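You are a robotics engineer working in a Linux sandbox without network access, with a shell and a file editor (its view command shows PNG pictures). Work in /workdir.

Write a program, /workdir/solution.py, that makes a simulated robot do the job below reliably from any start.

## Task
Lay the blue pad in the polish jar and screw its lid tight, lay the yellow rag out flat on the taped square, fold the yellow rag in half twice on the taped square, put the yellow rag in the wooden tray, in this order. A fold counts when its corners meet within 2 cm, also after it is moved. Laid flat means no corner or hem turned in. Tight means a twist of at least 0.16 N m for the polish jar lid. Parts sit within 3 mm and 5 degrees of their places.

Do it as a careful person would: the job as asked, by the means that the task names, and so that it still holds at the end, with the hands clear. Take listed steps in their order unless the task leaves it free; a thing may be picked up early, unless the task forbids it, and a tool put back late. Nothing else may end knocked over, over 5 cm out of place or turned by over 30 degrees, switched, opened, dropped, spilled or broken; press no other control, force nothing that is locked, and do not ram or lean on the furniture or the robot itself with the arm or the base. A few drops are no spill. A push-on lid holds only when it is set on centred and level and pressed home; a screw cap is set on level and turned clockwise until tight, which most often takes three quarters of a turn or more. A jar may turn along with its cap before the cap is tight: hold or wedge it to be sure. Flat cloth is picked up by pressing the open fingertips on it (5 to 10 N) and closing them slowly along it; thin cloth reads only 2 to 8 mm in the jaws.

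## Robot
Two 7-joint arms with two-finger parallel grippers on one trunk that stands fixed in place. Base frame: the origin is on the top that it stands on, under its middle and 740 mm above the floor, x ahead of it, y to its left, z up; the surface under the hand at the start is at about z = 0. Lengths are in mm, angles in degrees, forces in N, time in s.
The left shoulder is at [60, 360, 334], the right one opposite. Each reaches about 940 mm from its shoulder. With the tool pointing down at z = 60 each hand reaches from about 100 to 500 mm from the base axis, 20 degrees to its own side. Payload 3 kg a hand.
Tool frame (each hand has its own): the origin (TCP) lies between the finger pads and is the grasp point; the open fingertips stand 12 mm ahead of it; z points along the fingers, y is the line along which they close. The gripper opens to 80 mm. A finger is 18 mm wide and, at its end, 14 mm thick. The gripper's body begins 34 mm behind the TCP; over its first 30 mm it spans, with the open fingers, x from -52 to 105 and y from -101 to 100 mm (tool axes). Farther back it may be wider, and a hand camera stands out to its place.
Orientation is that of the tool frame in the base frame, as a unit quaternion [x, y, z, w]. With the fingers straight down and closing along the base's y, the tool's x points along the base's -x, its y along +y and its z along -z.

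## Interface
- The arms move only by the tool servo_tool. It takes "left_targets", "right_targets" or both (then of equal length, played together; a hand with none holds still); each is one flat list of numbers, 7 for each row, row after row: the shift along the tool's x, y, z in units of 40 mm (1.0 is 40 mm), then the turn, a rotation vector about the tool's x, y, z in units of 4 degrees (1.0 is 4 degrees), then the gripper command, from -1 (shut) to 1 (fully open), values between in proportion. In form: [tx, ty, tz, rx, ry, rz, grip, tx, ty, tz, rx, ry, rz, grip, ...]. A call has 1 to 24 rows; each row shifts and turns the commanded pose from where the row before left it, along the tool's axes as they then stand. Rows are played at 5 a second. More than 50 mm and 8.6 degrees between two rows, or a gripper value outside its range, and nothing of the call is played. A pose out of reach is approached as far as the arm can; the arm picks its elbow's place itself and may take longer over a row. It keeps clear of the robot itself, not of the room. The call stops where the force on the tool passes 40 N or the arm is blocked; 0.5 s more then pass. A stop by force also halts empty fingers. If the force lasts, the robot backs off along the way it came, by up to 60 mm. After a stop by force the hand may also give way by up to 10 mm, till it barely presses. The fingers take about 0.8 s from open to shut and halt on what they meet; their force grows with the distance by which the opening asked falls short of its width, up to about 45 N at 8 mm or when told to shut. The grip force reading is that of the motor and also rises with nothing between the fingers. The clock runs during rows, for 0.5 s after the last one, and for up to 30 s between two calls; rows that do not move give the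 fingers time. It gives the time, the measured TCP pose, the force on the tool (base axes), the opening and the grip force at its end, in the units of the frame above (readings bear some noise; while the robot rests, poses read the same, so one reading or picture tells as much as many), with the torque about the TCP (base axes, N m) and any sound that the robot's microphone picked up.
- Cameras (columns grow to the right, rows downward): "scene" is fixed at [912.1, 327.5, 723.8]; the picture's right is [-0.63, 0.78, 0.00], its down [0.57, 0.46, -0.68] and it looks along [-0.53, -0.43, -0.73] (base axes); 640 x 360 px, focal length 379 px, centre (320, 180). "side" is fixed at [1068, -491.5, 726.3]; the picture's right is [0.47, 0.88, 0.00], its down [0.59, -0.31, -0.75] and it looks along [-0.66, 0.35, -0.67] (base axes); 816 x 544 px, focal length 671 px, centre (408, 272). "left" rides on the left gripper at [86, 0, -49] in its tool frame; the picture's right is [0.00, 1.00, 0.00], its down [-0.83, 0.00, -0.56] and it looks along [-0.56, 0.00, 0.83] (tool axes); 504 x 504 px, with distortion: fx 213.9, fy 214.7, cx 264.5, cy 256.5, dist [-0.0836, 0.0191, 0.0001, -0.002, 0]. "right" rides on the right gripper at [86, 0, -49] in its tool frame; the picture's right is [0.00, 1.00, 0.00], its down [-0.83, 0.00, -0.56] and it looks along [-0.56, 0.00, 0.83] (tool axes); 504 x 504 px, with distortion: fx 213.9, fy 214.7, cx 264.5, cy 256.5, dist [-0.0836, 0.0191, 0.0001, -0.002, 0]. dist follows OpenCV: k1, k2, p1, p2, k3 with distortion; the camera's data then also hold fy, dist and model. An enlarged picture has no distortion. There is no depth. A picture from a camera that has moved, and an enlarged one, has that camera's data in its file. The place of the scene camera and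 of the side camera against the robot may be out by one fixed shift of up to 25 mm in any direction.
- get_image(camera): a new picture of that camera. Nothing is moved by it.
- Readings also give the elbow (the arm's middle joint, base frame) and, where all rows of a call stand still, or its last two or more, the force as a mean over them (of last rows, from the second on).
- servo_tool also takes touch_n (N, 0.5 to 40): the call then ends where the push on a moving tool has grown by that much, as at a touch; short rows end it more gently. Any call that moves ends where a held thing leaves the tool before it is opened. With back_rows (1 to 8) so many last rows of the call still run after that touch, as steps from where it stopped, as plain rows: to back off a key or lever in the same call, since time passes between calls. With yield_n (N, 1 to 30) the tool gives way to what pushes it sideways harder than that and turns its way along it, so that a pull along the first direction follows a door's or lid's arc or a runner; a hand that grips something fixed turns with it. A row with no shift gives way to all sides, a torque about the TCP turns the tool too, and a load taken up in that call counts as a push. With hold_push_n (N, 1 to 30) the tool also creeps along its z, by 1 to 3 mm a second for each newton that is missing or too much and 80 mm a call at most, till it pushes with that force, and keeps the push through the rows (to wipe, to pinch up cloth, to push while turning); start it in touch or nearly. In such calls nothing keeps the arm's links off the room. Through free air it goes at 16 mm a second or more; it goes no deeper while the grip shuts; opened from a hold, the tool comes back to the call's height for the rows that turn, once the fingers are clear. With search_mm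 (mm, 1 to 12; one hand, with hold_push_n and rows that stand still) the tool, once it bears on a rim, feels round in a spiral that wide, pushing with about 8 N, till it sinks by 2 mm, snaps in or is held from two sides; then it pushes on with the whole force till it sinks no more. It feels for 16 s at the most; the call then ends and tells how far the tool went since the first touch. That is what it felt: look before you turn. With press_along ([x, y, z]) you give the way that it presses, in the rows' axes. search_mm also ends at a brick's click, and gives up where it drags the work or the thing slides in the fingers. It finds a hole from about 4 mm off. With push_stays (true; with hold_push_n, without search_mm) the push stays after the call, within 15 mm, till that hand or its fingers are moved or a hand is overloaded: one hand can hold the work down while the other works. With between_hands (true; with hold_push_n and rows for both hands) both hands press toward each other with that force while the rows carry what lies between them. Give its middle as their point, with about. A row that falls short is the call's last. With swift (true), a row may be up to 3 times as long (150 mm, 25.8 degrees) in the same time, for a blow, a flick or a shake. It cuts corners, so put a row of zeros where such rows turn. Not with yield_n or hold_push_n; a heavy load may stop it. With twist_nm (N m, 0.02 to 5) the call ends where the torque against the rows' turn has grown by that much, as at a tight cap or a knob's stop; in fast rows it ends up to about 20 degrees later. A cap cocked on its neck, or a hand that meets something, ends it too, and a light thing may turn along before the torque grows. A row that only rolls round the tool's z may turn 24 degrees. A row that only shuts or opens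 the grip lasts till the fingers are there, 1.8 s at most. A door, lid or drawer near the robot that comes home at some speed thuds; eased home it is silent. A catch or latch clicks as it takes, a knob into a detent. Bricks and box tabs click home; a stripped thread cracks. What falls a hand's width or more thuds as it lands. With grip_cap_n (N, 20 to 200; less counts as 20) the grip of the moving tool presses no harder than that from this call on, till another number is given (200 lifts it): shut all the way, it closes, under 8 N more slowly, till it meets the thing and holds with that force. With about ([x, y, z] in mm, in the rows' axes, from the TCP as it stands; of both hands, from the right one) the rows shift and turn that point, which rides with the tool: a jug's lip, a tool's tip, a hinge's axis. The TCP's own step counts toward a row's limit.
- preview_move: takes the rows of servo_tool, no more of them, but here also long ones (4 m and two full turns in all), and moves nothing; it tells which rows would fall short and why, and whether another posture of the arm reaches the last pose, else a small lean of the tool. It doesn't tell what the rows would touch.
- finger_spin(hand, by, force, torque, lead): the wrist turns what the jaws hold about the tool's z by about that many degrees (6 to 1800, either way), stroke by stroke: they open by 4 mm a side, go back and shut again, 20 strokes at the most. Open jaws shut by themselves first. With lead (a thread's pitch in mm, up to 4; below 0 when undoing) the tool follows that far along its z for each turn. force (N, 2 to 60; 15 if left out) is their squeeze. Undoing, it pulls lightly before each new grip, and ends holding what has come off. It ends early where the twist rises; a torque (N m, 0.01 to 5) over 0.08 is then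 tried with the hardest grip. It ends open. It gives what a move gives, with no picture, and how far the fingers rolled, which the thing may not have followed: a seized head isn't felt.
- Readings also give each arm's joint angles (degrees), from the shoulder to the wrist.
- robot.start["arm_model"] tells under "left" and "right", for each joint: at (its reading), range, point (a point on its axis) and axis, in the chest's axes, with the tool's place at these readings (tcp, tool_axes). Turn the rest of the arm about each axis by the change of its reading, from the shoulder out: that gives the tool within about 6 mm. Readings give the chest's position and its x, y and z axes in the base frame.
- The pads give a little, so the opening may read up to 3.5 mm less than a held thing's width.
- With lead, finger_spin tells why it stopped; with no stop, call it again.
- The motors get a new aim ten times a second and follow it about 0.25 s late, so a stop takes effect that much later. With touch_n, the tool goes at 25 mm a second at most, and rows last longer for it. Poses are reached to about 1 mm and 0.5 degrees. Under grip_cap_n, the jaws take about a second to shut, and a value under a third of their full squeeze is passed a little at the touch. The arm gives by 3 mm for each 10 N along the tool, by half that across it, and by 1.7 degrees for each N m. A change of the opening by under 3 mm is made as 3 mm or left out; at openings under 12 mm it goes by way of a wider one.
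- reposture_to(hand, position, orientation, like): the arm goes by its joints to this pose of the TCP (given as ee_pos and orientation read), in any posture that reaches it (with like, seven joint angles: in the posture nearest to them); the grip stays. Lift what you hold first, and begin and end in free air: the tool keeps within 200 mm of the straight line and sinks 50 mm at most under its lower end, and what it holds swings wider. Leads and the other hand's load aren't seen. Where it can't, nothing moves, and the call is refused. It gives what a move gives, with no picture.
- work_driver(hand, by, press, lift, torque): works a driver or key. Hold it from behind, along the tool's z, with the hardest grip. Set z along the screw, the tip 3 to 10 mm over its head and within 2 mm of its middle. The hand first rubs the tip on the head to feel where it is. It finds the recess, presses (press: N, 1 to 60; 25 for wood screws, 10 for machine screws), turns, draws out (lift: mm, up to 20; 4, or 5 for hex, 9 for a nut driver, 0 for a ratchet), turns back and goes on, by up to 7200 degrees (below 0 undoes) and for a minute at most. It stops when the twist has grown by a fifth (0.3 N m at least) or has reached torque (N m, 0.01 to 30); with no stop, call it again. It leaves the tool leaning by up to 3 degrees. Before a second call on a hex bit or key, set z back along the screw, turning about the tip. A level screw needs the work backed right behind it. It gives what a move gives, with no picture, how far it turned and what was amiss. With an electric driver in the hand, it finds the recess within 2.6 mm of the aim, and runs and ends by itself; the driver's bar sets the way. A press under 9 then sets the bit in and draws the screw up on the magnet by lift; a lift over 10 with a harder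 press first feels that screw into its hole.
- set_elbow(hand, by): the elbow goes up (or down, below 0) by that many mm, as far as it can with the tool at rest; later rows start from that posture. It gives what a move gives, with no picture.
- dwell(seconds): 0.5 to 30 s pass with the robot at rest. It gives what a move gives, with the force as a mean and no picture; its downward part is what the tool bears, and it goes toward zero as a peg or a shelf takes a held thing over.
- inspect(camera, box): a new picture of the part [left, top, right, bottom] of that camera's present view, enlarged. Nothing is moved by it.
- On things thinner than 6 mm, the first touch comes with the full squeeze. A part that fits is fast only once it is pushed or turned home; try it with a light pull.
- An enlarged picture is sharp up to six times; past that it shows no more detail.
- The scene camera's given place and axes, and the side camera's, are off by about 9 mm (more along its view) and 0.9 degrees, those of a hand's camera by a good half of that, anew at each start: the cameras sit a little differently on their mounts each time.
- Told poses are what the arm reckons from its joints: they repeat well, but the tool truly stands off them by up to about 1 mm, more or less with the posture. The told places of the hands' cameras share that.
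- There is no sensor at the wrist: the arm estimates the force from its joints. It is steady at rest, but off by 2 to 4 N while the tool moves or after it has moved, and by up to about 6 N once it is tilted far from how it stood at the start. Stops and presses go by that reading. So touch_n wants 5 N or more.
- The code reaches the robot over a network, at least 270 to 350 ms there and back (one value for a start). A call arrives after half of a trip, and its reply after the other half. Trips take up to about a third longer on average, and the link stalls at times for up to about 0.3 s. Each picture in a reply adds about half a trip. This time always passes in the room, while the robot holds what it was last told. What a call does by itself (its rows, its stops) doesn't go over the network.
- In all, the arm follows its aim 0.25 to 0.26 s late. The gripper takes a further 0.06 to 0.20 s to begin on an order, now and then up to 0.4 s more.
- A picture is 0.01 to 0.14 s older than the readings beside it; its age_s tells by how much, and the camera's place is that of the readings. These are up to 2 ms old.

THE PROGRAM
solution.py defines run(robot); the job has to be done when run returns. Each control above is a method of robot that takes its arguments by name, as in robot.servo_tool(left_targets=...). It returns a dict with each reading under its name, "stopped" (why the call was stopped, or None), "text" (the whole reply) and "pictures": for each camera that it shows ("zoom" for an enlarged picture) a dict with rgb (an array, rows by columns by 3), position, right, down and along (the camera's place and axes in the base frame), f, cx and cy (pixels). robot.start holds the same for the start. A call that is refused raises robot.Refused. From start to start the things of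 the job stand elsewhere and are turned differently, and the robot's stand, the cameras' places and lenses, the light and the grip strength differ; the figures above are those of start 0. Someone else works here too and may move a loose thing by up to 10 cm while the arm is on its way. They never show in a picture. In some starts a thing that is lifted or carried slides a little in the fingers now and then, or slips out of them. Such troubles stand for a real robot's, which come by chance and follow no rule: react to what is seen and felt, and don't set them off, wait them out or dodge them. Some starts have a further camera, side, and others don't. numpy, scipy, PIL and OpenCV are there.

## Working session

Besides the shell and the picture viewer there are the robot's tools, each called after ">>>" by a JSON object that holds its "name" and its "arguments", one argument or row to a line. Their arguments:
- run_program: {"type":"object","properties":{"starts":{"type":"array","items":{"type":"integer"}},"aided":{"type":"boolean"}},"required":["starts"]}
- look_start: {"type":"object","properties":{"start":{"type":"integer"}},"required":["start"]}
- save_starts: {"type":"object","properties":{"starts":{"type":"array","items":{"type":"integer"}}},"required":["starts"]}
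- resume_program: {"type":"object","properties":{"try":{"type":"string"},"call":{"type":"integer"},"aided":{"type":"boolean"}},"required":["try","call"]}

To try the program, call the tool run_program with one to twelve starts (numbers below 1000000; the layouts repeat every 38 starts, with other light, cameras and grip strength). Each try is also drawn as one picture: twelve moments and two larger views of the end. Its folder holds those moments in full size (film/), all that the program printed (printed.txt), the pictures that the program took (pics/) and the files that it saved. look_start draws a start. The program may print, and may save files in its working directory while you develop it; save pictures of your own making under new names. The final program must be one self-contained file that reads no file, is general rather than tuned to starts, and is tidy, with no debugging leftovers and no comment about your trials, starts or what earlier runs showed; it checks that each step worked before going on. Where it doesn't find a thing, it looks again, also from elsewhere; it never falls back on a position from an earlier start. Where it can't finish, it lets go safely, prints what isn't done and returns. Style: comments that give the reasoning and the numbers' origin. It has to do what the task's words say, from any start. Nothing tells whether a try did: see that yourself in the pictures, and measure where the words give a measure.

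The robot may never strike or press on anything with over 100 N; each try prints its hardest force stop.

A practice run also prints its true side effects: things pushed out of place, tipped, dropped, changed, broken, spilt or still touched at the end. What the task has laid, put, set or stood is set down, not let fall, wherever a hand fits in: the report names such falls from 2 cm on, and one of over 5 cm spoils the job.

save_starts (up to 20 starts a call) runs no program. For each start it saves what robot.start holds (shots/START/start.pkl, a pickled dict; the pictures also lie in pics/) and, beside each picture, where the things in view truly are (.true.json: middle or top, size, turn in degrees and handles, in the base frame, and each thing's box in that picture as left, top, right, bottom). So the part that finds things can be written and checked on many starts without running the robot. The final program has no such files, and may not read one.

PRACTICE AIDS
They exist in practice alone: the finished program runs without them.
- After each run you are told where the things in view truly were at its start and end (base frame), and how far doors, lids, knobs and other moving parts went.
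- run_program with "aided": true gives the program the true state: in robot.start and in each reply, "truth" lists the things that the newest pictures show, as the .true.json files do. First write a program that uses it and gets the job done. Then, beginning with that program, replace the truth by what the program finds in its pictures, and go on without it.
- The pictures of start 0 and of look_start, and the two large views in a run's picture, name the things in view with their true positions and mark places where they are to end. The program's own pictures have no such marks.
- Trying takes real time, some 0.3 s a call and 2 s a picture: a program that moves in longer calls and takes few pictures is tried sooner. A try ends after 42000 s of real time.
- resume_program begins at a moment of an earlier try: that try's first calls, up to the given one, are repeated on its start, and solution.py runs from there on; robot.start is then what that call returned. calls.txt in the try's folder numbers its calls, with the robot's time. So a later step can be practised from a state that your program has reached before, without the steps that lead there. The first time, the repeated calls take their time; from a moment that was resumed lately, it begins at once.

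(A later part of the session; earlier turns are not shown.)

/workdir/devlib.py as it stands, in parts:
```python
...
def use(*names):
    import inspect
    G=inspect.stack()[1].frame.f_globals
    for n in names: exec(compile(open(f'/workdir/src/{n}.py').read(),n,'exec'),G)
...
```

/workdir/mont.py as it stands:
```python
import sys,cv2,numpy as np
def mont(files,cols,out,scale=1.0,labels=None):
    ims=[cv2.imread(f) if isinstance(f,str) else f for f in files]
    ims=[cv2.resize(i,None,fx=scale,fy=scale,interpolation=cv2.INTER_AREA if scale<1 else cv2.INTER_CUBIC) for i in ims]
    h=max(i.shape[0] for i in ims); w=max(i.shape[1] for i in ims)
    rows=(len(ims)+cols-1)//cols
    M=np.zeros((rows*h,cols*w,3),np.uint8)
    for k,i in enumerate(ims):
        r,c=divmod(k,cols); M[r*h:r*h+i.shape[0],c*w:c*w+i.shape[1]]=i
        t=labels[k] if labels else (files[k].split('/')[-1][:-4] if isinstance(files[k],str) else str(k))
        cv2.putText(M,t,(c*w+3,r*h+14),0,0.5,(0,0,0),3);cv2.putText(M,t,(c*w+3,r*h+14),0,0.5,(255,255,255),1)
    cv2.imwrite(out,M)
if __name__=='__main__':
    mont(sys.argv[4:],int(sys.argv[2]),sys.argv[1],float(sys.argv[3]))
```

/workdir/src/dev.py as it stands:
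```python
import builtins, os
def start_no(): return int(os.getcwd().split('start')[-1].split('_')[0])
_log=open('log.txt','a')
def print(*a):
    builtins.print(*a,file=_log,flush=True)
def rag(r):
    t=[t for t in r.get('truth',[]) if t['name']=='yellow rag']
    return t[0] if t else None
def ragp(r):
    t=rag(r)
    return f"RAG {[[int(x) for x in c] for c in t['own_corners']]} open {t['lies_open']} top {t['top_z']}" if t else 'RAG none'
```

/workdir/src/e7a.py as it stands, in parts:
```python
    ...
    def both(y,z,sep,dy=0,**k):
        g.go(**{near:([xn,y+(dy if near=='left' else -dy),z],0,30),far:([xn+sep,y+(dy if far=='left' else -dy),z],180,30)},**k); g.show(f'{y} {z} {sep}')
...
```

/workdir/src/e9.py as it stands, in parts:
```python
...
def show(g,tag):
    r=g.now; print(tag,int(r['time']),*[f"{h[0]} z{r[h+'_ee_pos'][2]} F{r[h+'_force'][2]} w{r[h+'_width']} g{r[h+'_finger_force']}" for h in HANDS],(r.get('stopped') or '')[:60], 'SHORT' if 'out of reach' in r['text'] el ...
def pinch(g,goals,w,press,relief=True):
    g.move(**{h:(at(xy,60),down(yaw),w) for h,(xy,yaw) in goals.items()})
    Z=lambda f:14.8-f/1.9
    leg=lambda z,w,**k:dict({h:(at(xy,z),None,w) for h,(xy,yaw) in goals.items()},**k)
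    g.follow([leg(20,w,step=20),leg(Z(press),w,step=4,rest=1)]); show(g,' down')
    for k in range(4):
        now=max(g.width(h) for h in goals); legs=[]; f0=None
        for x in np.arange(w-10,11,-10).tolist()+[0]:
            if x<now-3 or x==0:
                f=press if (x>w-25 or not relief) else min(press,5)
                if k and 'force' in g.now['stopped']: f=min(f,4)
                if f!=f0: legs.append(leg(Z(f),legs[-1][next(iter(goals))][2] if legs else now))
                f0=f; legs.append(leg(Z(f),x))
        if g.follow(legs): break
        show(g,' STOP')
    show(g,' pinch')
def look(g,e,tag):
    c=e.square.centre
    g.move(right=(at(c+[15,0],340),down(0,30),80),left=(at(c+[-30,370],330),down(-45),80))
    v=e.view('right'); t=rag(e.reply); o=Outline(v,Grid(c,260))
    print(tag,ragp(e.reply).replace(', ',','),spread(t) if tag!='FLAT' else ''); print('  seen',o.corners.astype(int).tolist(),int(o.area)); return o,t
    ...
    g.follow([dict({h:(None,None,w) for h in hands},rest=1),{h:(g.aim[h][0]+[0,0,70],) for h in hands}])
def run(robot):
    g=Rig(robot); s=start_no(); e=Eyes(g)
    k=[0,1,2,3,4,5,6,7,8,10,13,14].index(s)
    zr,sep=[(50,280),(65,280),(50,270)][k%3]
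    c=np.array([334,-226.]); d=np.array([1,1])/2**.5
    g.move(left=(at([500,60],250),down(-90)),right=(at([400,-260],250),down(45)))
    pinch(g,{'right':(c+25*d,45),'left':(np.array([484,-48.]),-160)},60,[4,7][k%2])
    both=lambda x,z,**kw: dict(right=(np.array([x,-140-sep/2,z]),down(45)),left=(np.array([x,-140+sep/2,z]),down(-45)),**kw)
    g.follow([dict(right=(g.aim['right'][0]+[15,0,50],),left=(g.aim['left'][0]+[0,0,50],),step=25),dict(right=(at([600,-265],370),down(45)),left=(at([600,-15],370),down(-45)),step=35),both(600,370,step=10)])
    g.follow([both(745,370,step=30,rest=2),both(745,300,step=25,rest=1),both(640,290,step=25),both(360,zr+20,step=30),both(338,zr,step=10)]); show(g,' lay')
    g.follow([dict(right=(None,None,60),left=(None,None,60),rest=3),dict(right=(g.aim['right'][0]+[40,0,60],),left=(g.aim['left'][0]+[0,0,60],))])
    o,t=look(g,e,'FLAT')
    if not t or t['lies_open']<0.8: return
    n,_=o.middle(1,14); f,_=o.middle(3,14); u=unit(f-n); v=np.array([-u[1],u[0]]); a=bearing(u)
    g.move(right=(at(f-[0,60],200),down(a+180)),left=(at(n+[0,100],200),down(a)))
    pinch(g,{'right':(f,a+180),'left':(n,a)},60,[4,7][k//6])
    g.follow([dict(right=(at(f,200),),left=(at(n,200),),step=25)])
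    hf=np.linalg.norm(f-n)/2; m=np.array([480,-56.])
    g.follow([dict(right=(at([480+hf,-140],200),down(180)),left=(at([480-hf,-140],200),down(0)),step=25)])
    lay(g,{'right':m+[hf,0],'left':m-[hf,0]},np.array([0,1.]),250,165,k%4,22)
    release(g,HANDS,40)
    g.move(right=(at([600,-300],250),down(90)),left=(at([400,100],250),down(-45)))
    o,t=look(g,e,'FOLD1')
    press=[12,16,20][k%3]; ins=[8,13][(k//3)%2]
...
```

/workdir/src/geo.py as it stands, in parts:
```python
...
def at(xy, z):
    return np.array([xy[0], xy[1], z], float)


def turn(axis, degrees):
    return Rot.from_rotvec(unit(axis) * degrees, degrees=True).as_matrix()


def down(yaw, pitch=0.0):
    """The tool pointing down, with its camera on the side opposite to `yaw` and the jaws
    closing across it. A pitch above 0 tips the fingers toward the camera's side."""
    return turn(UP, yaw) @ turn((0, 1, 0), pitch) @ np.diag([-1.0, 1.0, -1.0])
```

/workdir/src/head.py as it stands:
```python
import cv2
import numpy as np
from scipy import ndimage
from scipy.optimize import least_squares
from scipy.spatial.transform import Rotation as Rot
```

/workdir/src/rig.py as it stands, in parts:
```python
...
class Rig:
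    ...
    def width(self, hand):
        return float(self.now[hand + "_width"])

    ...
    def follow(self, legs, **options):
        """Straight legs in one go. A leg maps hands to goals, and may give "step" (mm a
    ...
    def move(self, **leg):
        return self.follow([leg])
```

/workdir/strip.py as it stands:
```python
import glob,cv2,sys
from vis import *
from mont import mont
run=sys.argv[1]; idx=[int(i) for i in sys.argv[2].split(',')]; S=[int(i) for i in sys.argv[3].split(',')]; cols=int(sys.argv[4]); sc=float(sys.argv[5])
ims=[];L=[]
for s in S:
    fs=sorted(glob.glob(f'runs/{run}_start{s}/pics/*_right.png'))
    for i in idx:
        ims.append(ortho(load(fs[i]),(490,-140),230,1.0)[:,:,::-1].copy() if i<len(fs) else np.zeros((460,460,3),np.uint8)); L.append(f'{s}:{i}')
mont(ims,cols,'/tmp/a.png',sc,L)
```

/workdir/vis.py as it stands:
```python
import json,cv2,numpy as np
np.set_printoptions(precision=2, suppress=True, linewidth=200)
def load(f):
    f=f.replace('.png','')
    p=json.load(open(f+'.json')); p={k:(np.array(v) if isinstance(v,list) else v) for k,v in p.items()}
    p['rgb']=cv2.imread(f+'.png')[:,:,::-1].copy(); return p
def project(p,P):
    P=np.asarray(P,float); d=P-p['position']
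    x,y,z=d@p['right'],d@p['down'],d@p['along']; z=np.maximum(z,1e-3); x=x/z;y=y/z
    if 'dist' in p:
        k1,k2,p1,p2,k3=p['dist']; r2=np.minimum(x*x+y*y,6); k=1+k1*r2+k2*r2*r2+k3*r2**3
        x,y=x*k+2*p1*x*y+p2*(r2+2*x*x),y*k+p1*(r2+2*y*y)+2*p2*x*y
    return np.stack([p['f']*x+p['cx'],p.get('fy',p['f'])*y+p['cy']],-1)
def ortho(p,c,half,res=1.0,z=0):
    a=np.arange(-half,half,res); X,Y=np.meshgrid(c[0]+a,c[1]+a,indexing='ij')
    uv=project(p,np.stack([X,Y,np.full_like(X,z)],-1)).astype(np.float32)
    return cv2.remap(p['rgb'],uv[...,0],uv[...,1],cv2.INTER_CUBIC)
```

```bash
cd /workdir && python - <<'E'
s=open('src/e9.py').read()
a=s.index('def pinch'); b=s.index('def look')
s=s[:a]+'''def pinch(g,goals,w,press,relief=True):
    g.move(**{h:(at(xy,60),down(yaw),w) for h,(xy,yaw) in goals.items()})
    Z=lambda f:14.8-f/1.9
    leg=lambda z,w,**k:dict({h:(at(xy,z),None,w) for h,(xy,yaw) in goals.items()},**k)
    g.follow([leg(24,w,step=20),leg(17,w,step=4),leg(Z(press),w,step=1,rest=1)]); show(g,' down')
    for k in range(5):
        now=max(g.width(h) for h in goals); legs=[]; f0=None
        for x in np.arange(w-10,11,-10).tolist()+[0]:
            if x<now-3 or x==0:
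                f=press if (x>w-25 or not relief) else min(press,5)
                if k and 'force' in g.now['stopped']: f=min(f,4)
                if f!=f0: legs.append(leg(Z(f),legs[-1][next(iter(goals))][2] if legs else now,step=1))
                f0=f; legs.append(leg(Z(f),x))
        if g.follow(legs): break
        show(g,' STOP')
    show(g,' pinch')
'''+s[b:]
s=s.replace("""    g.follow([both(745,370,step=30,rest=2),both(745,300,step=25,rest=1),both(640,290,step=25),both(360,zr+20,step=30),both(338,zr,step=10)]); show(g,' lay')
""","""    far=lambda x,z,**kw: dict(right=(np.array([x,-140-sep/2,z]),turn((0,1,0),-25)@down(45)),left=(np.array([x,-140+sep/2,z]),turn((0,1,0),-25)@down(-45)),**kw)
    if not g.follow([far(750,370,step=30,rest=2),far(750,300,step=25,rest=1),both(640,290,step=25),both(360,zr+20,step=30),both(338,zr,step=10)]):
        show(g,' FAIL'); return
    show(g,' lay')
""")
s=s.replace("def run(robot):","def run(robot):\n    try: main(robot)\n    except Exception:\n        import traceback; print(traceback.format_exc())\ndef main(robot):")
s=s.replace("60,[4,7][k%2])","60,[3,5][k%2])").replace("60,[4,7][k//6])","60,[3,6][k//6])")
open('src/e9.py','w').write(s)
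E
./build.sh src/head.py src/geo.py src/view.py src/tape.py src/rig.py src/eyes.py src/ragsee.py src/dev.py src/e9.py; python mock.py 0; tail -1 /tmp/mock_start0/log.txt; python -c "
from devlib import *
use('geo'); print(turn((0,1,0),-25)@down(45))"
```

```text
mock ok 57 calls 121 s
TRAY [[-93, 390], [-93, 390], [-93, 390], [-93, 390]] [1, 1, 1, 1] 62.0 [0, 0, 0, 0, 0, 0]
[[-0.64 -0.64  0.42]
 [-0.71  0.71  0.  ]
 [-0.3  -0.3  -0.91]]
```

>>> {"name": "run_program", "arguments": {
  "starts": [0,1,2,3,4,5,6,7,8,10,13,14],
  "aided": true
}}

```text
start 0: the program ran to its end; ended at 138 s after 47 calls; force stops 0; side effects: none; picture: runs/017_start0/film.png
truly, at the start (base frame, mm): polish jar middle [467.0, 188.0, 38.0], turned 161.0 degrees; blue polish pad middle [542.0, 163.0, 20.0], turned 161.0 degrees; polish jar lid middle [649.0, 168.0, 16.0], turned 90.0 degrees; yellow rag middle [472.0, -135.0, 19.0], its own corners [[579.0, -167.0, 1.0], [546.0, -86.0, 1.0], [496.0, -42.0, 24.0], [334.0, -226.0, 2.0]], 29% lying open; taped square top [480.0, -140.0, 0.0], turned 90.0 degrees; wooden tray top [545.0, -499.0, 6.0], turned 83.0 degrees; polish board middle [542.0, 163.0, 6.0], turned 161.0 degrees; wooden tray middle [545.0, -499.0, 20.0], turned 83.0 degrees
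truly, at the end (base frame, mm): polish jar middle [467.0, 188.0, 38.0], turned 161.0 degrees; blue polish pad middle [542.0, 163.0, 20.0], turned 161.0 degrees; polish jar lid middle [649.0, 168.0, 16.0], turned 90.0 degrees; yellow rag middle [490.0, -98.0, 9.0], its own corners [[562.0, -210.0, 2.0], [617.0, -83.0, 1.0], [575.0, -151.0, 2.0], [555.0, -200.0, 1.0]], 31% lying open; taped square top [480.0, -140.0, 0.0], turned 90.0 degrees; wooden tray top [545.0, -499.0, 6.0], turned 83.0 degrees; polish board middle [542.0, 163.0, 6.0], turned 161.0 degrees

start 1: the program ran to its end; ended at 49 s after 23 calls; force stops 6, the hardest at 40 N; side effects: none; picture: runs/017_start1/film.png
truly, at the start (base frame, mm): polish jar middle [427.0, 193.0, 38.0], turned 164.0 degrees; blue polish pad middle [635.0, 179.0, 15.0], turned 50.0 degrees; polish jar lid middle [605.0, 108.0, 15.0], turned 114.0 degrees; yellow rag middle [472.0, -135.0, 19.0], its own corners [[579.0, -167.0, 1.0], [546.0, -86.0, 1.0], [496.0, -42.0, 24.0], [334.0, -226.0, 2.0]], 29% lying open; taped square top [480.0, -140.0, 0.0], turned 90.0 degrees; wooden tray top [479.0, -508.0, 6.0], turned 102.0 degrees; polish board middle [504.0, 171.0, 6.0], turned 164.0 degrees; wooden tray middle [479.0, -508.0, 20.0], turned 102.0 degrees
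truly, at the end (base frame, mm): polish jar middle [427.0, 193.0, 38.0], turned 164.0 degrees; blue polish pad middle [635.0, 179.0, 15.0], turned 50.0 degrees; polish jar lid middle [605.0, 108.0, 15.0], turned 114.0 degrees; yellow rag middle [544.0, -24.0, 8.0], its own corners [[771.0, -96.0, -24.0], [624.0, 85.0, 1.0], [298.0, -45.0, 20.0], [565.0, 11.0, 1.0]], 42% lying open; taped square top [480.0, -140.0, 0.0], turned 90.0 degrees; wooden tray top [479.0, -508.0, 6.0], turned 102.0 degrees; polish board middle [504.0, 171.0, 6.0], turned 164.0 degrees

start 2: the program ran to its end; ended at 139 s after 48 calls; force stops 2, the hardest at 40 N; side effects: none; picture: runs/017_start2/film.png
truly, at the start (base frame, mm): polish jar middle [461.0, 175.0, 38.0], turned 174.0 degrees; blue polish pad middle [541.0, 166.0, 20.0], turned 174.0 degrees; polish jar lid middle [622.0, 178.0, 19.0], turned -51.0 degrees; yellow rag middle [472.0, -135.0, 19.0], its own corners [[579.0, -167.0, 1.0], [546.0, -86.0, 1.0], [496.0, -42.0, 24.0], [334.0, -226.0, 2.0]], 29% lying open; taped square top [480.0, -140.0, 0.0], turned 90.0 degrees; wooden tray top [473.0, -491.0, 6.0], turned 90.0 degrees; polish board middle [541.0, 166.0, 6.0], turned 174.0 degrees; wooden tray middle [473.0, -491.0, 20.0], turned 90.0 degrees
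truly, at the end (base frame, mm): polish jar middle [461.0, 175.0, 38.0], turned 174.0 degrees; blue polish pad middle [541.0, 166.0, 20.0], turned 174.0 degrees; polish jar lid middle [622.0, 178.0, 19.0], turned -51.0 degrees; yellow rag middle [480.0, -109.0, 5.0], its own corners [[566.0, -204.0, 2.0], [604.0, -121.0, 3.0], [602.0, -121.0, 1.0], [553.0, -205.0, 1.0]], 30% lying open; taped square top [480.0, -140.0, 0.0], turned 90.0 degrees; wooden tray top [473.0, -491.0, 6.0], turned 90.0 degrees; polish board middle [541.0, 166.0, 6.0], turned 174.0 degrees

start 3: the program ran to its end; ended at 164 s after 47 calls; force stops 0; side effects: none; picture: runs/017_start3/film.png
truly, at the start (base frame, mm): polish jar middle [451.0, 167.0, 38.0], turned 174.0 degrees; blue polish pad middle [530.0, 159.0, 20.0], turned 174.0 degrees; polish jar lid middle [632.0, 188.0, 16.0], turned -35.0 degrees; yellow rag middle [472.0, -135.0, 19.0], its own corners [[579.0, -167.0, 1.0], [546.0, -86.0, 1.0], [496.0, -42.0, 24.0], [334.0, -226.0, 2.0]], 29% lying open; taped square top [480.0, -140.0, 0.0], turned 90.0 degrees; wooden tray top [524.0, -503.0, 6.0], turned 92.0 degrees; polish board middle [530.0, 159.0, 6.0], turned 174.0 degrees; wooden tray middle [524.0, -503.0, 20.0], turned 92.0 degrees
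truly, at the end (base frame, mm): polish jar middle [451.0, 167.0, 38.0], turned 174.0 degrees; blue polish pad middle [530.0, 159.0, 20.0], turned 174.0 degrees; polish jar lid middle [632.0, 188.0, 16.0], turned -35.0 degrees; yellow rag middle [490.0, -154.0, 13.0], its own corners [[563.0, -255.0, 1.0], [558.0, -123.0, 1.0], [369.0, -15.0, 1.0], [487.0, -218.0, 1.0]], 38% lying open; taped square top [480.0, -140.0, 0.0], turned 90.0 degrees; wooden tray top [524.0, -503.0, 6.0], turned 92.0 degrees; polish board middle [530.0, 159.0, 6.0], turned 174.0 degrees

start 4: the program ran to its end; ended at 152 s after 48 calls; force stops 2, the hardest at 40 N; side effects: none; picture: runs/017_start4/film.png
truly, at the start (base frame, mm): polish jar middle [424.0, 187.0, 38.0], turned 173.0 degrees; blue polish pad middle [504.0, 177.0, 20.0], turned 173.0 degrees; polish jar lid middle [605.0, 199.0, 17.0], turned -16.0 degrees; yellow rag middle [472.0, -135.0, 19.0], its own corners [[579.0, -167.0, 1.0], [546.0, -86.0, 1.0], [496.0, -42.0, 24.0], [334.0, -226.0, 2.0]], 29% lying open; taped square top [480.0, -140.0, 0.0], turned 90.0 degrees; wooden tray top [534.0, -507.0, 6.0], turned 85.0 degrees; polish board middle [504.0, 177.0, 6.0], turned 173.0 degrees; wooden tray middle [534.0, -507.0, 20.0], turned 85.0 degrees
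truly, at the end (base frame, mm): polish jar middle [424.0, 187.0, 38.0], turned 173.0 degrees; blue polish pad middle [504.0, 177.0, 20.0], turned 173.0 degrees; polish jar lid middle [605.0, 199.0, 17.0], turned -16.0 degrees; yellow rag middle [479.0, -114.0, 7.0], its own corners [[564.0, -209.0, 3.0], [595.0, -113.0, 2.0], [596.0, -117.0, 1.0], [556.0, -205.0, 1.0]], 27% lying open; taped square top [480.0, -140.0, 0.0], turned 90.0 degrees; wooden tray top [534.0, -507.0, 6.0], turned 85.0 degrees; polish board middle [504.0, 177.0, 6.0], turned 173.0 degrees

start 5: the program ran to its end; ended at 59 s after 23 calls; force stops 6, the hardest at 40 N; side effects: none; picture: runs/017_start5/film.png
truly, at the start (base frame, mm): polish jar middle [460.0, 180.0, 38.0], turned 164.0 degrees; blue polish pad middle [537.0, 157.0, 20.0], turned 164.0 degrees; polish jar lid middle [650.0, 158.0, 15.0], turned -65.0 degrees; yellow rag middle [472.0, -135.0, 19.0], its own corners [[579.0, -167.0, 1.0], [546.0, -86.0, 1.0], [496.0, -42.0, 24.0], [334.0, -226.0, 2.0]], 29% lying open; taped square top [480.0, -140.0, 0.0], turned 90.0 degrees; wooden tray top [474.0, -490.0, 6.0], turned 93.0 degrees; polish board middle [537.0, 157.0, 6.0], turned 164.0 degrees; wooden tray middle [474.0, -490.0, 20.0], turned 93.0 degrees
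truly, at the end (base frame, mm): polish jar middle [460.0, 180.0, 38.0], turned 164.0 degrees; blue polish pad middle [537.0, 157.0, 20.0], turned 164.0 degrees; polish jar lid middle [650.0, 158.0, 15.0], turned -65.0 degrees; yellow rag middle [551.0, -30.0, 8.0], its own corners [[657.0, -22.0, 1.0], [647.0, 75.0, 1.0], [324.0, 4.0, 48.0], [587.0, 33.0, 1.0]], 39% lying open; taped square top [480.0, -140.0, 0.0], turned 90.0 degrees; wooden tray top [474.0, -490.0, 6.0], turned 93.0 degrees; polish board middle [537.0, 157.0, 6.0], turned 164.0 degrees

start 6: the program ran to its end; ended at 140 s after 47 calls; force stops 0; side effects: none; picture: runs/017_start6/film.png
truly, at the start (base frame, mm): polish jar middle [465.0, 148.0, 38.0], turned -163.0 degrees; blue polish pad middle [541.0, 171.0, 20.0], turned -163.0 degrees; polish jar lid middle [646.0, 196.0, 19.0], turned 62.0 degrees; yellow rag middle [472.0, -135.0, 19.0], its own corners [[579.0, -167.0, 1.0], [546.0, -86.0, 1.0], [496.0, -42.0, 24.0], [334.0, -226.0, 2.0]], 29% lying open; taped square top [480.0, -140.0, 0.0], turned 90.0 degrees; wooden tray top [526.0, -499.0, 6.0], turned 98.0 degrees; polish board middle [541.0, 171.0, 6.0], turned -163.0 degrees; wooden tray middle [526.0, -499.0, 20.0], turned 98.0 degrees
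truly, at the end (base frame, mm): polish jar middle [465.0, 148.0, 38.0], turned -163.0 degrees; blue polish pad middle [541.0, 171.0, 20.0], turned -163.0 degrees; polish jar lid middle [646.0, 196.0, 19.0], turned 62.0 degrees; yellow rag middle [477.0, -103.0, 10.0], its own corners [[563.0, -203.0, 2.0], [580.0, -106.0, 1.0], [564.0, -118.0, 10.0], [549.0, -199.0, 1.0]], 28% lying open; taped square top [480.0, -140.0, 0.0], turned 90.0 degrees; wooden tray top [526.0, -499.0, 6.0], turned 98.0 degrees; polish board middle [541.0, 171.0, 6.0], turned -163.0 degrees

start 7: the program ran to its end; ended at 51 s after 23 calls; force stops 5, the hardest at 40 N; side effects: none; picture: runs/017_start7/film.png
truly, at the start (base frame, mm): polish jar middle [433.0, 179.0, 38.0], turned 180.0 degrees; blue polish pad middle [513.0, 178.0, 20.0], turned 180.0 degrees; polish jar lid middle [633.0, 178.0, 18.0], turned -163.0 degrees; yellow rag middle [472.0, -135.0, 19.0], its own corners [[579.0, -167.0, 1.0], [546.0, -86.0, 1.0], [496.0, -42.0, 24.0], [334.0, -226.0, 2.0]], 29% lying open; taped square top [480.0, -140.0, 0.0], turned 90.0 degrees; wooden tray top [570.0, -493.0, 6.0], turned 87.0 degrees; polish board middle [513.0, 178.0, 6.0], turned 180.0 degrees; wooden tray middle [570.0, -493.0, 20.0], turned 87.0 degrees
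truly, at the end (base frame, mm): polish jar middle [433.0, 179.0, 38.0], turned 180.0 degrees; blue polish pad middle [513.0, 178.0, 20.0], turned 180.0 degrees; polish jar lid middle [633.0, 178.0, 18.0], turned -163.0 degrees; yellow rag middle [534.0, -26.0, 8.0], its own corners [[616.0, -119.0, 8.0], [646.0, -7.0, 12.0], [336.0, 27.0, 13.0], [509.0, -32.0, 1.0]], 39% lying open; taped square top [480.0, -140.0, 0.0], turned 90.0 degrees; wooden tray top [570.0, -493.0, 6.0], turned 87.0 degrees; polish board middle [513.0, 178.0, 6.0], turned 180.0 degrees

start 8: the program ran to its end; ended at 196 s after 59 calls; force stops 2, the hardest at 40 N; side effects: none; picture: runs/017_start8/film.png
truly, at the start (base frame, mm): polish jar middle [427.0, 191.0, 38.0], turned 173.0 degrees; blue polish pad middle [506.0, 181.0, 20.0], turned 173.0 degrees; polish jar lid middle [618.0, 124.0, 14.0], turned 142.0 degrees; yellow rag middle [472.0, -135.0, 19.0], its own corners [[579.0, -167.0, 1.0], [546.0, -86.0, 1.0], [496.0, -42.0, 24.0], [334.0, -226.0, 2.0]], 29% lying open; taped square top [480.0, -140.0, 0.0], turned 90.0 degrees; wooden tray top [561.0, -490.0, 6.0], turned 86.0 degrees; polish board middle [506.0, 181.0, 6.0], turned 173.0 degrees; wooden tray middle [561.0, -490.0, 20.0], turned 86.0 degrees
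truly, at the end (base frame, mm): polish jar middle [427.0, 191.0, 38.0], turned 173.0 degrees; blue polish pad middle [506.0, 181.0, 20.0], turned 173.0 degrees; polish jar lid middle [618.0, 124.0, 14.0], turned 142.0 degrees; yellow rag middle [548.0, -491.0, 15.0], its own corners [[608.0, -564.0, 15.0], [604.0, -589.0, 8.0], [646.0, -588.0, 7.0], [623.0, -575.0, 7.0]], 28% lying open; taped square top [480.0, -140.0, 0.0], turned 90.0 degrees; wooden tray top [561.0, -490.0, 6.0], turned 86.0 degrees; wooden tray middle [561.0, -490.0, 20.0], turned 86.0 degrees; polish board middle [506.0, 181.0, 6.0], turned 173.0 degrees

start 10: the program ran to its end; ended at 51 s after 23 calls; force stops 4, the hardest at 40 N; side effects: none; picture: runs/017_start10/film.png
truly, at the start (base frame, mm): polish jar middle [503.0, 168.0, 38.0], turned -175.0 degrees; blue polish pad middle [583.0, 175.0, 20.0], turned -175.0 degrees; polish jar lid middle [662.0, 182.0, 19.0], turned -175.0 degrees; yellow rag middle [472.0, -135.0, 19.0], its own corners [[579.0, -167.0, 1.0], [546.0, -86.0, 1.0], [496.0, -42.0, 24.0], [334.0, -226.0, 2.0]], 29% lying open; taped square top [480.0, -140.0, 0.0], turned 90.0 degrees; wooden tray top [567.0, -492.0, 6.0], turned 91.0 degrees; polish board middle [583.0, 175.0, 6.0], turned -175.0 degrees; wooden tray middle [567.0, -492.0, 20.0], turned 91.0 degrees
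truly, at the end (base frame, mm): polish jar middle [503.0, 168.0, 38.0], turned -175.0 degrees; blue polish pad middle [583.0, 175.0, 20.0], turned -175.0 degrees; polish jar lid middle [662.0, 182.0, 19.0], turned -175.0 degrees; yellow rag middle [551.0, -32.0, 9.0], its own corners [[644.0, -103.0, 1.0], [642.0, 77.0, 1.0], [302.0, -31.0, 15.0], [614.0, 33.0, 6.0]], 37% lying open; taped square top [480.0, -140.0, 0.0], turned 90.0 degrees; wooden tray top [567.0, -492.0, 6.0], turned 91.0 degrees; polish board middle [583.0, 175.0, 6.0], turned -175.0 degrees

start 13: the program ran to its end; ended at 139 s after 48 calls; force stops 2, the hardest at 40 N; side effects: none; picture: runs/017_start13/film.png
truly, at the start (base frame, mm): polish jar middle [629.0, 94.0, 33.0], turned 82.0 degrees; blue polish pad middle [534.0, 183.0, 20.0], turned 163.0 degrees; polish jar lid middle [662.0, 181.0, 14.0], turned -101.0 degrees; yellow rag middle [472.0, -135.0, 19.0], its own corners [[579.0, -167.0, 1.0], [546.0, -86.0, 1.0], [496.0, -42.0, 24.0], [334.0, -226.0, 2.0]], 29% lying open; taped square top [480.0, -140.0, 0.0], turned 90.0 degrees; wooden tray top [498.0, -505.0, 6.0], turned 80.0 degrees; polish board middle [534.0, 183.0, 6.0], turned 163.0 degrees; wooden tray middle [498.0, -505.0, 20.0], turned 80.0 degrees
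truly, at the end (base frame, mm): polish jar middle [629.0, 94.0, 33.0], turned 82.0 degrees; blue polish pad middle [534.0, 183.0, 20.0], turned 163.0 degrees; polish jar lid middle [662.0, 181.0, 14.0], turned -101.0 degrees; yellow rag middle [480.0, -107.0, 8.0], its own corners [[565.0, -203.0, 4.0], [558.0, -110.0, 1.0], [544.0, -128.0, 1.0], [555.0, -204.0, 1.0]], 28% lying open; taped square top [480.0, -140.0, 0.0], turned 90.0 degrees; wooden tray top [498.0, -505.0, 6.0], turned 80.0 degrees; polish board middle [534.0, 183.0, 6.0], turned 163.0 degrees

start 14: the program ran to its end; ended at 49 s after 23 calls; force stops 6, the hardest at 40 N; side effects: none; picture: runs/017_start14/film.png
truly, at the start (base frame, mm): polish jar middle [446.0, 176.0, 38.0], turned 172.0 degrees; blue polish pad middle [526.0, 166.0, 20.0], turned 172.0 degrees; polish jar lid middle [610.0, 171.0, 19.0], turned 82.0 degrees; yellow rag middle [472.0, -135.0, 19.0], its own corners [[579.0, -167.0, 1.0], [546.0, -86.0, 1.0], [496.0, -42.0, 24.0], [334.0, -226.0, 2.0]], 29% lying open; taped square top [480.0, -140.0, 0.0], turned 90.0 degrees; wooden tray top [477.0, -493.0, 6.0], turned 93.0 degrees; polish board middle [526.0, 166.0, 6.0], turned 172.0 degrees; wooden tray middle [477.0, -493.0, 20.0], turned 93.0 degrees
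truly, at the end (base frame, mm): polish jar middle [446.0, 176.0, 38.0], turned 172.0 degrees; blue polish pad middle [526.0, 166.0, 20.0], turned 172.0 degrees; polish jar lid middle [610.0, 171.0, 19.0], turned 82.0 degrees; yellow rag middle [562.0, -34.0, 8.0], its own corners [[751.0, -52.0, -67.0], [655.0, -60.0, 11.0], [308.0, -14.0, 2.0], [549.0, -14.0, 1.0]], 33% lying open; taped square top [480.0, -140.0, 0.0], turned 90.0 degrees; wooden tray top [477.0, -493.0, 6.0], turned 93.0 degrees; polish board middle [526.0, 166.0, 6.0], turned 172.0 degrees
```

```bash
cd /workdir; for s in 1 10 0 2 8; do echo "== $s"; cut -c1-130 runs/017_start$s/log.txt | sed 's/the force on the tool passed/F40/; s/stopped in //'; done
```

```text
== 1
 down 20 l z14.0 F0.5 w60.0 g0.0 r z14.0 F5.5 w60.0 g0.1 row 10 (right hand): F40 
 STOP 22 l z13.9 F1.0 w37.6 g0.0 r z14.2 F3.6 w40.0 g0.1 row 5 (right hand): F40  
 STOP 24 l z14.1 F1.3 w27.6 g0.2 r z14.9 F2.6 w30.0 g0.1 row 3 (right hand): F40  
 STOP 26 l z13.9 F0.7 w20.8 g0.0 r z15.2 F2.2 w20.0 g0.1 row 4 (right hand): F40  
 STOP 28 l z14.6 F2.0 w4.8 g4.8 r z14.7 F0.7 w0.4 g0.0 row 4 (right hand): F40  
 STOP 29 l z13.8 F0.5 w3.2 g20.2 r z15.6 F1.1 w0.0 g15.5 row 4 (right hand): F40  
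 pinch 29 l z13.8 F0.5 w3.2 g20.2 r z15.6 F1.1 w0.0 g15.5 row 4 (right hand): F40  
 lay 42 l z64.1 F0.6 w3.2 g19.7 r z62.8 F0.3 w0.0 g15.4  
FLAT RAG [[771,-96,-24],[624,85,1],[298,-45,20],[565,11,1]] open 0.42 top 31.0 
  seen [[704, -7], [299, -25], [295, -40], [739, -95]] 47821
== 10
 down 20 l z14.0 F3.8 w59.8 g0.0 r z13.6 F4.6 w60.1 g0.1  
 STOP 23 l z14.3 F0.7 w30.1 g0.2 r z14.3 F0.7 w30.1 g0.1 row 4 (right hand): F40  
 STOP 25 l z14.0 F3.0 w19.5 g0.0 r z14.9 F1.5 w20.1 g0.1 row 4 (right hand): F40  
 STOP 26 l z15.2 F2.3 w11.8 g5.2 r z14.1 F2.6 w10.2 g1.1 row 4 (right hand): F40  
 STOP 30 l z14.1 F1.4 w3.4 g6.9 r z13.8 F5.3 w1.2 g0.1 row 4 (right hand): F40  
 pinch 31 l z13.9 F4.3 w3.1 g24.0 r z13.9 F3.2 w0.0 g18.6  
 lay 44 l z50.2 F0.2 w3.1 g24.2 r z51.2 F0.4 w0.0 g18.6  
FLAT RAG [[644,-103,1],[642,77,1],[302,-31,15],[614,33,6]] open 0.37 top 26.0 
  seen [[687, 7], [312, -10], [301, -26], [720, -123]] 44111
== 0
 down 20 l z14.3 F3.8 w60.0 g0.0 r z13.9 F3.8 w60.0 g0.0  
 pinch 37 l z14.4 F2.1 w3.6 g8.2 r z13.9 F2.6 w2.8 g7.2  
 lay 50 l z51.0 F0.6 w3.4 g8.1 r z51.2 F0.9 w2.8 g7.3  
FLAT RAG [[670,-301,1],[644,30,1],[279,11,1],[300,-316,5]] open 0.98 top 9.0 
  seen [[642, 28], [283, 6], [301, -316], [666, -299]] 120442
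 down 69 l z14.4 F2.2 w60.0 g0.1 r z14.3 F0.0 w59.6 g0.0  
 pinch 81 l z14.7 F2.8 w2.8 g8.6 r z14.6 F0.4 w2.4 g44.8  
  hang RAG [[668,-301,11],[653,-277,17],[283,-291,20],[295,-305,13]] open 0.12 top 178.0
 lay 91 l z22.9 F-0.4 w2.8 g9.0 r z23.5 F2.9 w2.4 g44.9  
FOLD1 RAG [[669,-207,2],[657,-196,1],[281,-192,1],[292,-208,4]] open 0.51 top 19.0 [16, 20, 377, 376, 388, 365]
  seen [[664, -40], [290, -46], [296, -208], [665, -206]] 63532
 down 109 l z14.6 F8.9 w60.0 g0.1 r z14.6 F14.5 w59.6 g0.0  
 pinch 118 l z14.9 F2.8 w2.8 g7.8 r z15.1 F4.9 w2.8 g8.0  
 up 120 l z62.1 F0.2 w2.8 g7.9 r z61.9 F0.5 w2.8 g8.0  
  hang RAG [[687,-205,14],[621,-95,1],[589,-150,1],[646,-200,15]] open 0.13 top 201.0
 lay 130 l z28.3 F-0.3 w2.8 g7.9 r z27.8 F1.2 w2.8 g8.1  
FOLD2 RAG [[562,-210,2],[617,-83,1],[575,-151,2],[555,-200,1]] open 0.31 top 36.0 [138, 53, 12, 80, 60, 132]
  seen [[573, -2], [394, -42], [378, -207], [561, -210]] 38163
== 2
 down 20 l z14.3 F3.3 w60.1 g0.0 r z14.2 F-0.5 w60.1 g0.1  
 pinch 41 l z13.8 F2.8 w2.7 g29.9 r z14.0 F-0.1 w2.7 g7.5  
 lay 54 l z51.0 F1.4 w2.7 g30.1 r z51.3 F-3.4 w2.7 g7.6  
FLAT RAG [[672,-308,1],[650,24,1],[316,23,4],[302,-308,8]] open 0.94 top 23.0 
  seen [[649, 21], [314, 19], [304, -308], [668, -302]] 115296
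 down 71 l z14.4 F3.9 w59.7 g0.1 r z14.6 F-1.5 w60.1 g0.1  
 pinch 79 l z14.5 F2.0 w2.7 g12.7 r z14.7 F-1.7 w2.7 g7.5  
  hang RAG [[670,-220,22],[658,-191,28],[295,-210,20],[300,-228,21]] open 0.11 top 188.0
 lay 89 l z22.0 F3.0 w2.7 g13.0 r z22.3 F-2.8 w2.7 g7.2  
FOLD1 RAG [[670,-208,2],[664,-199,1],[289,-203,1],[294,-208,5]] open 0.5 top 14.0 [11, 8, 376, 375, 381, 370]
  seen [[665, -39], [295, -41], [298, -206], [667, -203]] 62459
 down 107 l z14.9 F2.0 w59.7 g0.0 r z15.9 F-1.3 w60.1 g0.0 row 16 (right hand): F40 
 STOP 111 l z15.1 F3.4 w38.6 g0.0 r z15.1 F10.5 w39.4 g1.3 row 14 (right hand): F40 
 pinch 120 l z14.6 F8.4 w5.1 g20.4 r z14.9 F5.6 w3.1 g6.3  
 up 121 l z58.5 F-2.1 w4.7 g19.6 r z59.2 F-3.7 w2.7 g5.8  
  hang RAG [[595,-205,21],[548,-115,1],[532,-125,1],[559,-204,24]] open 0.08 top 209.0
 lay 131 l z24.3 F2.1 w5.1 g19.9 r z25.3 F-2.5 w3.1 g6.1  
FOLD2 RAG [[566,-204,2],[604,-121,3],[602,-121,1],[553,-205,1]] open 0.3 top 34.0 [91, 97, 13, 3, 90, 98]
  seen [[560, -4], [382, -39], [380, -210], [566, -201]] 36173
== 8
 down 20 l z14.1 F1.8 w59.8 g0.1 r z13.9 F3.3 w60.1 g0.0  
 pinch 41 l z15.1 F6.5 w3.1 g17.0 r z13.9 F2.9 w2.8 g12.0  
 lay 54 l z50.7 F1.7 w3.1 g16.9 r z51.5 F-0.6 w2.8 g12.6  
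FLAT RAG [[672,-295,1],[614,22,1],[318,30,13],[297,-295,6]] open 0.89 top 26.0 
  seen [[630, 7], [316, 32], [297, -293], [666, -293]] 108157
 down 71 l z14.1 F4.2 w59.8 g0.1 r z13.9 F3.5 w60.1 g0.4  
 pinch 89 l z15.2 F5.0 w4.7 g12.2 r z14.0 F3.2 w2.5 g21.4  
  hang RAG [[676,-314,32],[651,-285,2],[283,-297,18],[303,-322,12]] open 0.12 top 179.0
 lay 99 l z23.2 F2.6 w3.1 g6.7 r z22.9 F0.5 w2.5 g35.6  
FOLD1 RAG [[676,-186,1],[652,-217,1],[280,-191,1],[300,-208,2]] open 0.53 top 18.0 [39, 26, 377, 373, 396, 352]
  seen [[666, -39], [292, -43], [301, -206], [653, -215]] 64223
 down 118 l z14.8 F1.9 w60.1 g0.0 r z14.7 F2.1 w60.1 g0.1 row 18 (right hand): F40 
 STOP 123 l z14.9 F4.7 w39.4 g0.0 r z14.1 F8.7 w38.4 g0.2 row 13 (right hand): the held thing left the tool 
 STOP 127 l z15.3 F-0.1 w29.4 g0.0 r z14.4 F1.5 w20.5 g0.5 row 13 (right hand): F40 
 pinch 139 l z14.6 F8.4 w3.4 g6.8 r z14.4 F6.5 w3.1 g7.8  
 up 140 l z58.0 F-1.0 w2.2 g36.1 r z59.3 F-1.0 w2.8 g5.7  
  hang RAG [[681,-140,14],[656,-187,34],[632,-182,1],[641,-171,12]] open 0.1 top 201.0
 lay 150 l z24.3 F1.4 w2.2 g36.2 r z24.3 F-0.6 w2.8 g6.5  
FOLD2 RAG [[572,-163,4],[542,-206,2],[578,-196,1],[549,-187,1]] open 0.28 top 39.0 [52, 30, 33, 37, 34, 20]
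  seen [[567, -28], [397, -33], [381, -197], [574, -198]] 34238
 down 164 l z327.5 F-1.5 w80.0 g0.1 r z14.8 F7.4 w63.5 g0.1  
 pinch 172 l z327.5 F-1.5 w80.0 g0.0 r z15.1 F12.3 w7.8 g7.8  
  hang RAG [[735,-565,93],[692,-564,85],[693,-562,42],[686,-550,65]] open 0.08 top 259.0
 held 180 l z327.4 F-1.5 w80.0 g0.1 r z249.9 F0.2 w3.1 g35.9  
 lay 185 l z327.4 F-1.5 w80.0 g0.0 r z41.2 F0.1 w3.1 g36.1  
TRAY [[52, -70], [49, -95], [91, -91], [67, -80]] [15.0, 8.0, 7.0, 7.0] 43.0 [26, 26, 20, 42, 46, 24]
```

```bash
cd /workdir && for s in 3 4 6 13; do echo "== $s"; grep -A1 "^F\|TRAY" runs/017_start$s/log.txt | grep -v "^--" | cut -c1-130; done; python strip.py 017 3,4,6 0,2,3,4,6,8,13 7 0.45; ls runs/017_start0/pics | grep png
```

```text
== 3
FLAT RAG [[668,-321,1],[665,12,1],[300,19,3],[300,-307,12]] open 0.97 top 12.0 
  seen [[661, 10], [301, 17], [299, -306], [661, -318]] 118654
FOLD1 RAG [[742,-163,1],[661,-197,2],[499,-36,1],[425,-314,4]] open 0.48 top 47.0 [88, 288, 351, 228, 274, 263]
  seen [[659, -33], [374, -186], [425, -311], [737, -161]] 57712
FOLD2 RAG [[563,-255,1],[558,-123,1],[369,-15,1],[487,-218,1]] open 0.38 top 56.0 [132, 235, 85, 218, 309, 119]
  seen [[607, -80], [369, -18], [379, -243], [590, -259]] 46650
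== 4
FLAT RAG [[666,-308,1],[656,23,1],[289,21,1],[292,-306,5]] open 0.98 top 10.0 
  seen [[655, 18], [291, 16], [294, -305], [659, -299]] 120958
FOLD1 RAG [[669,-207,2],[663,-199,1],[289,-202,1],[292,-206,3]] open 0.5 top 15.0 [10, 5, 377, 374, 380, 371]
  seen [[668, -45], [290, -43], [293, -204], [665, -207]] 62921
FOLD2 RAG [[564,-209,3],[595,-113,2],[596,-117,1],[556,-205,1]] open 0.27 top 31.0 [101, 97, 9, 4, 97, 100]
  seen [[571, -39], [379, -42], [379, -215], [561, -210]] 34448
== 6
FLAT RAG [[668,-317,1],[673,15,1],[305,18,9],[299,-304,3]] open 0.99 top 9.0 
  seen [[671, 11], [305, 20], [301, -299], [662, -313]] 120693
FOLD1 RAG [[673,-205,3],[658,-198,1],[288,-185,1],[296,-209,2]] open 0.51 top 17.0 [17, 25, 377, 370, 386, 362]
  seen [[670, -41], [296, -37], [298, -205], [669, -201]] 63108
FOLD2 RAG [[563,-203,2],[580,-106,1],[564,-118,10],[549,-199,1]] open 0.28 top 37.0 [98, 83, 15, 22, 85, 98]
  seen [[570, -19], [388, -39], [380, -203], [562, -199]] 34811
== 13
FLAT RAG [[665,-301,1],[640,30,1],[277,14,1],[293,-313,1]] open 0.97 top 10.0 
  seen [[640, 27], [279, 8], [298, -310], [662, -299]] 120602
FOLD1 RAG [[669,-205,2],[651,-197,1],[279,-190,1],[291,-206,1]] open 0.52 top 22.0 [20, 20, 378, 372, 390, 360]
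  seen [[664, -38], [287, -47], [297, -205], [665, -204]] 63361
FOLD2 RAG [[565,-203,4],[558,-110,1],[544,-128,1],[555,-204,1]] open 0.28 top 33.0 [93, 77, 10, 23, 78, 94]
  seen [[556, -9], [385, -48], [381, -209], [566, -201]] 35140
000_left.png
000_right.png
000_scene.png
000_side.png
002_left.png
003_right.png
006_left.png
007_right.png
009_left.png
010_right.png
026_right.png
039_side.png
046_right.png
054_right.png
058_side.png
064_right.png
```

```bash
cd /workdir && python strip.py 017 4,5,7 0,2,4,6,8,13 6 0.46
```

```text
(no output)
```

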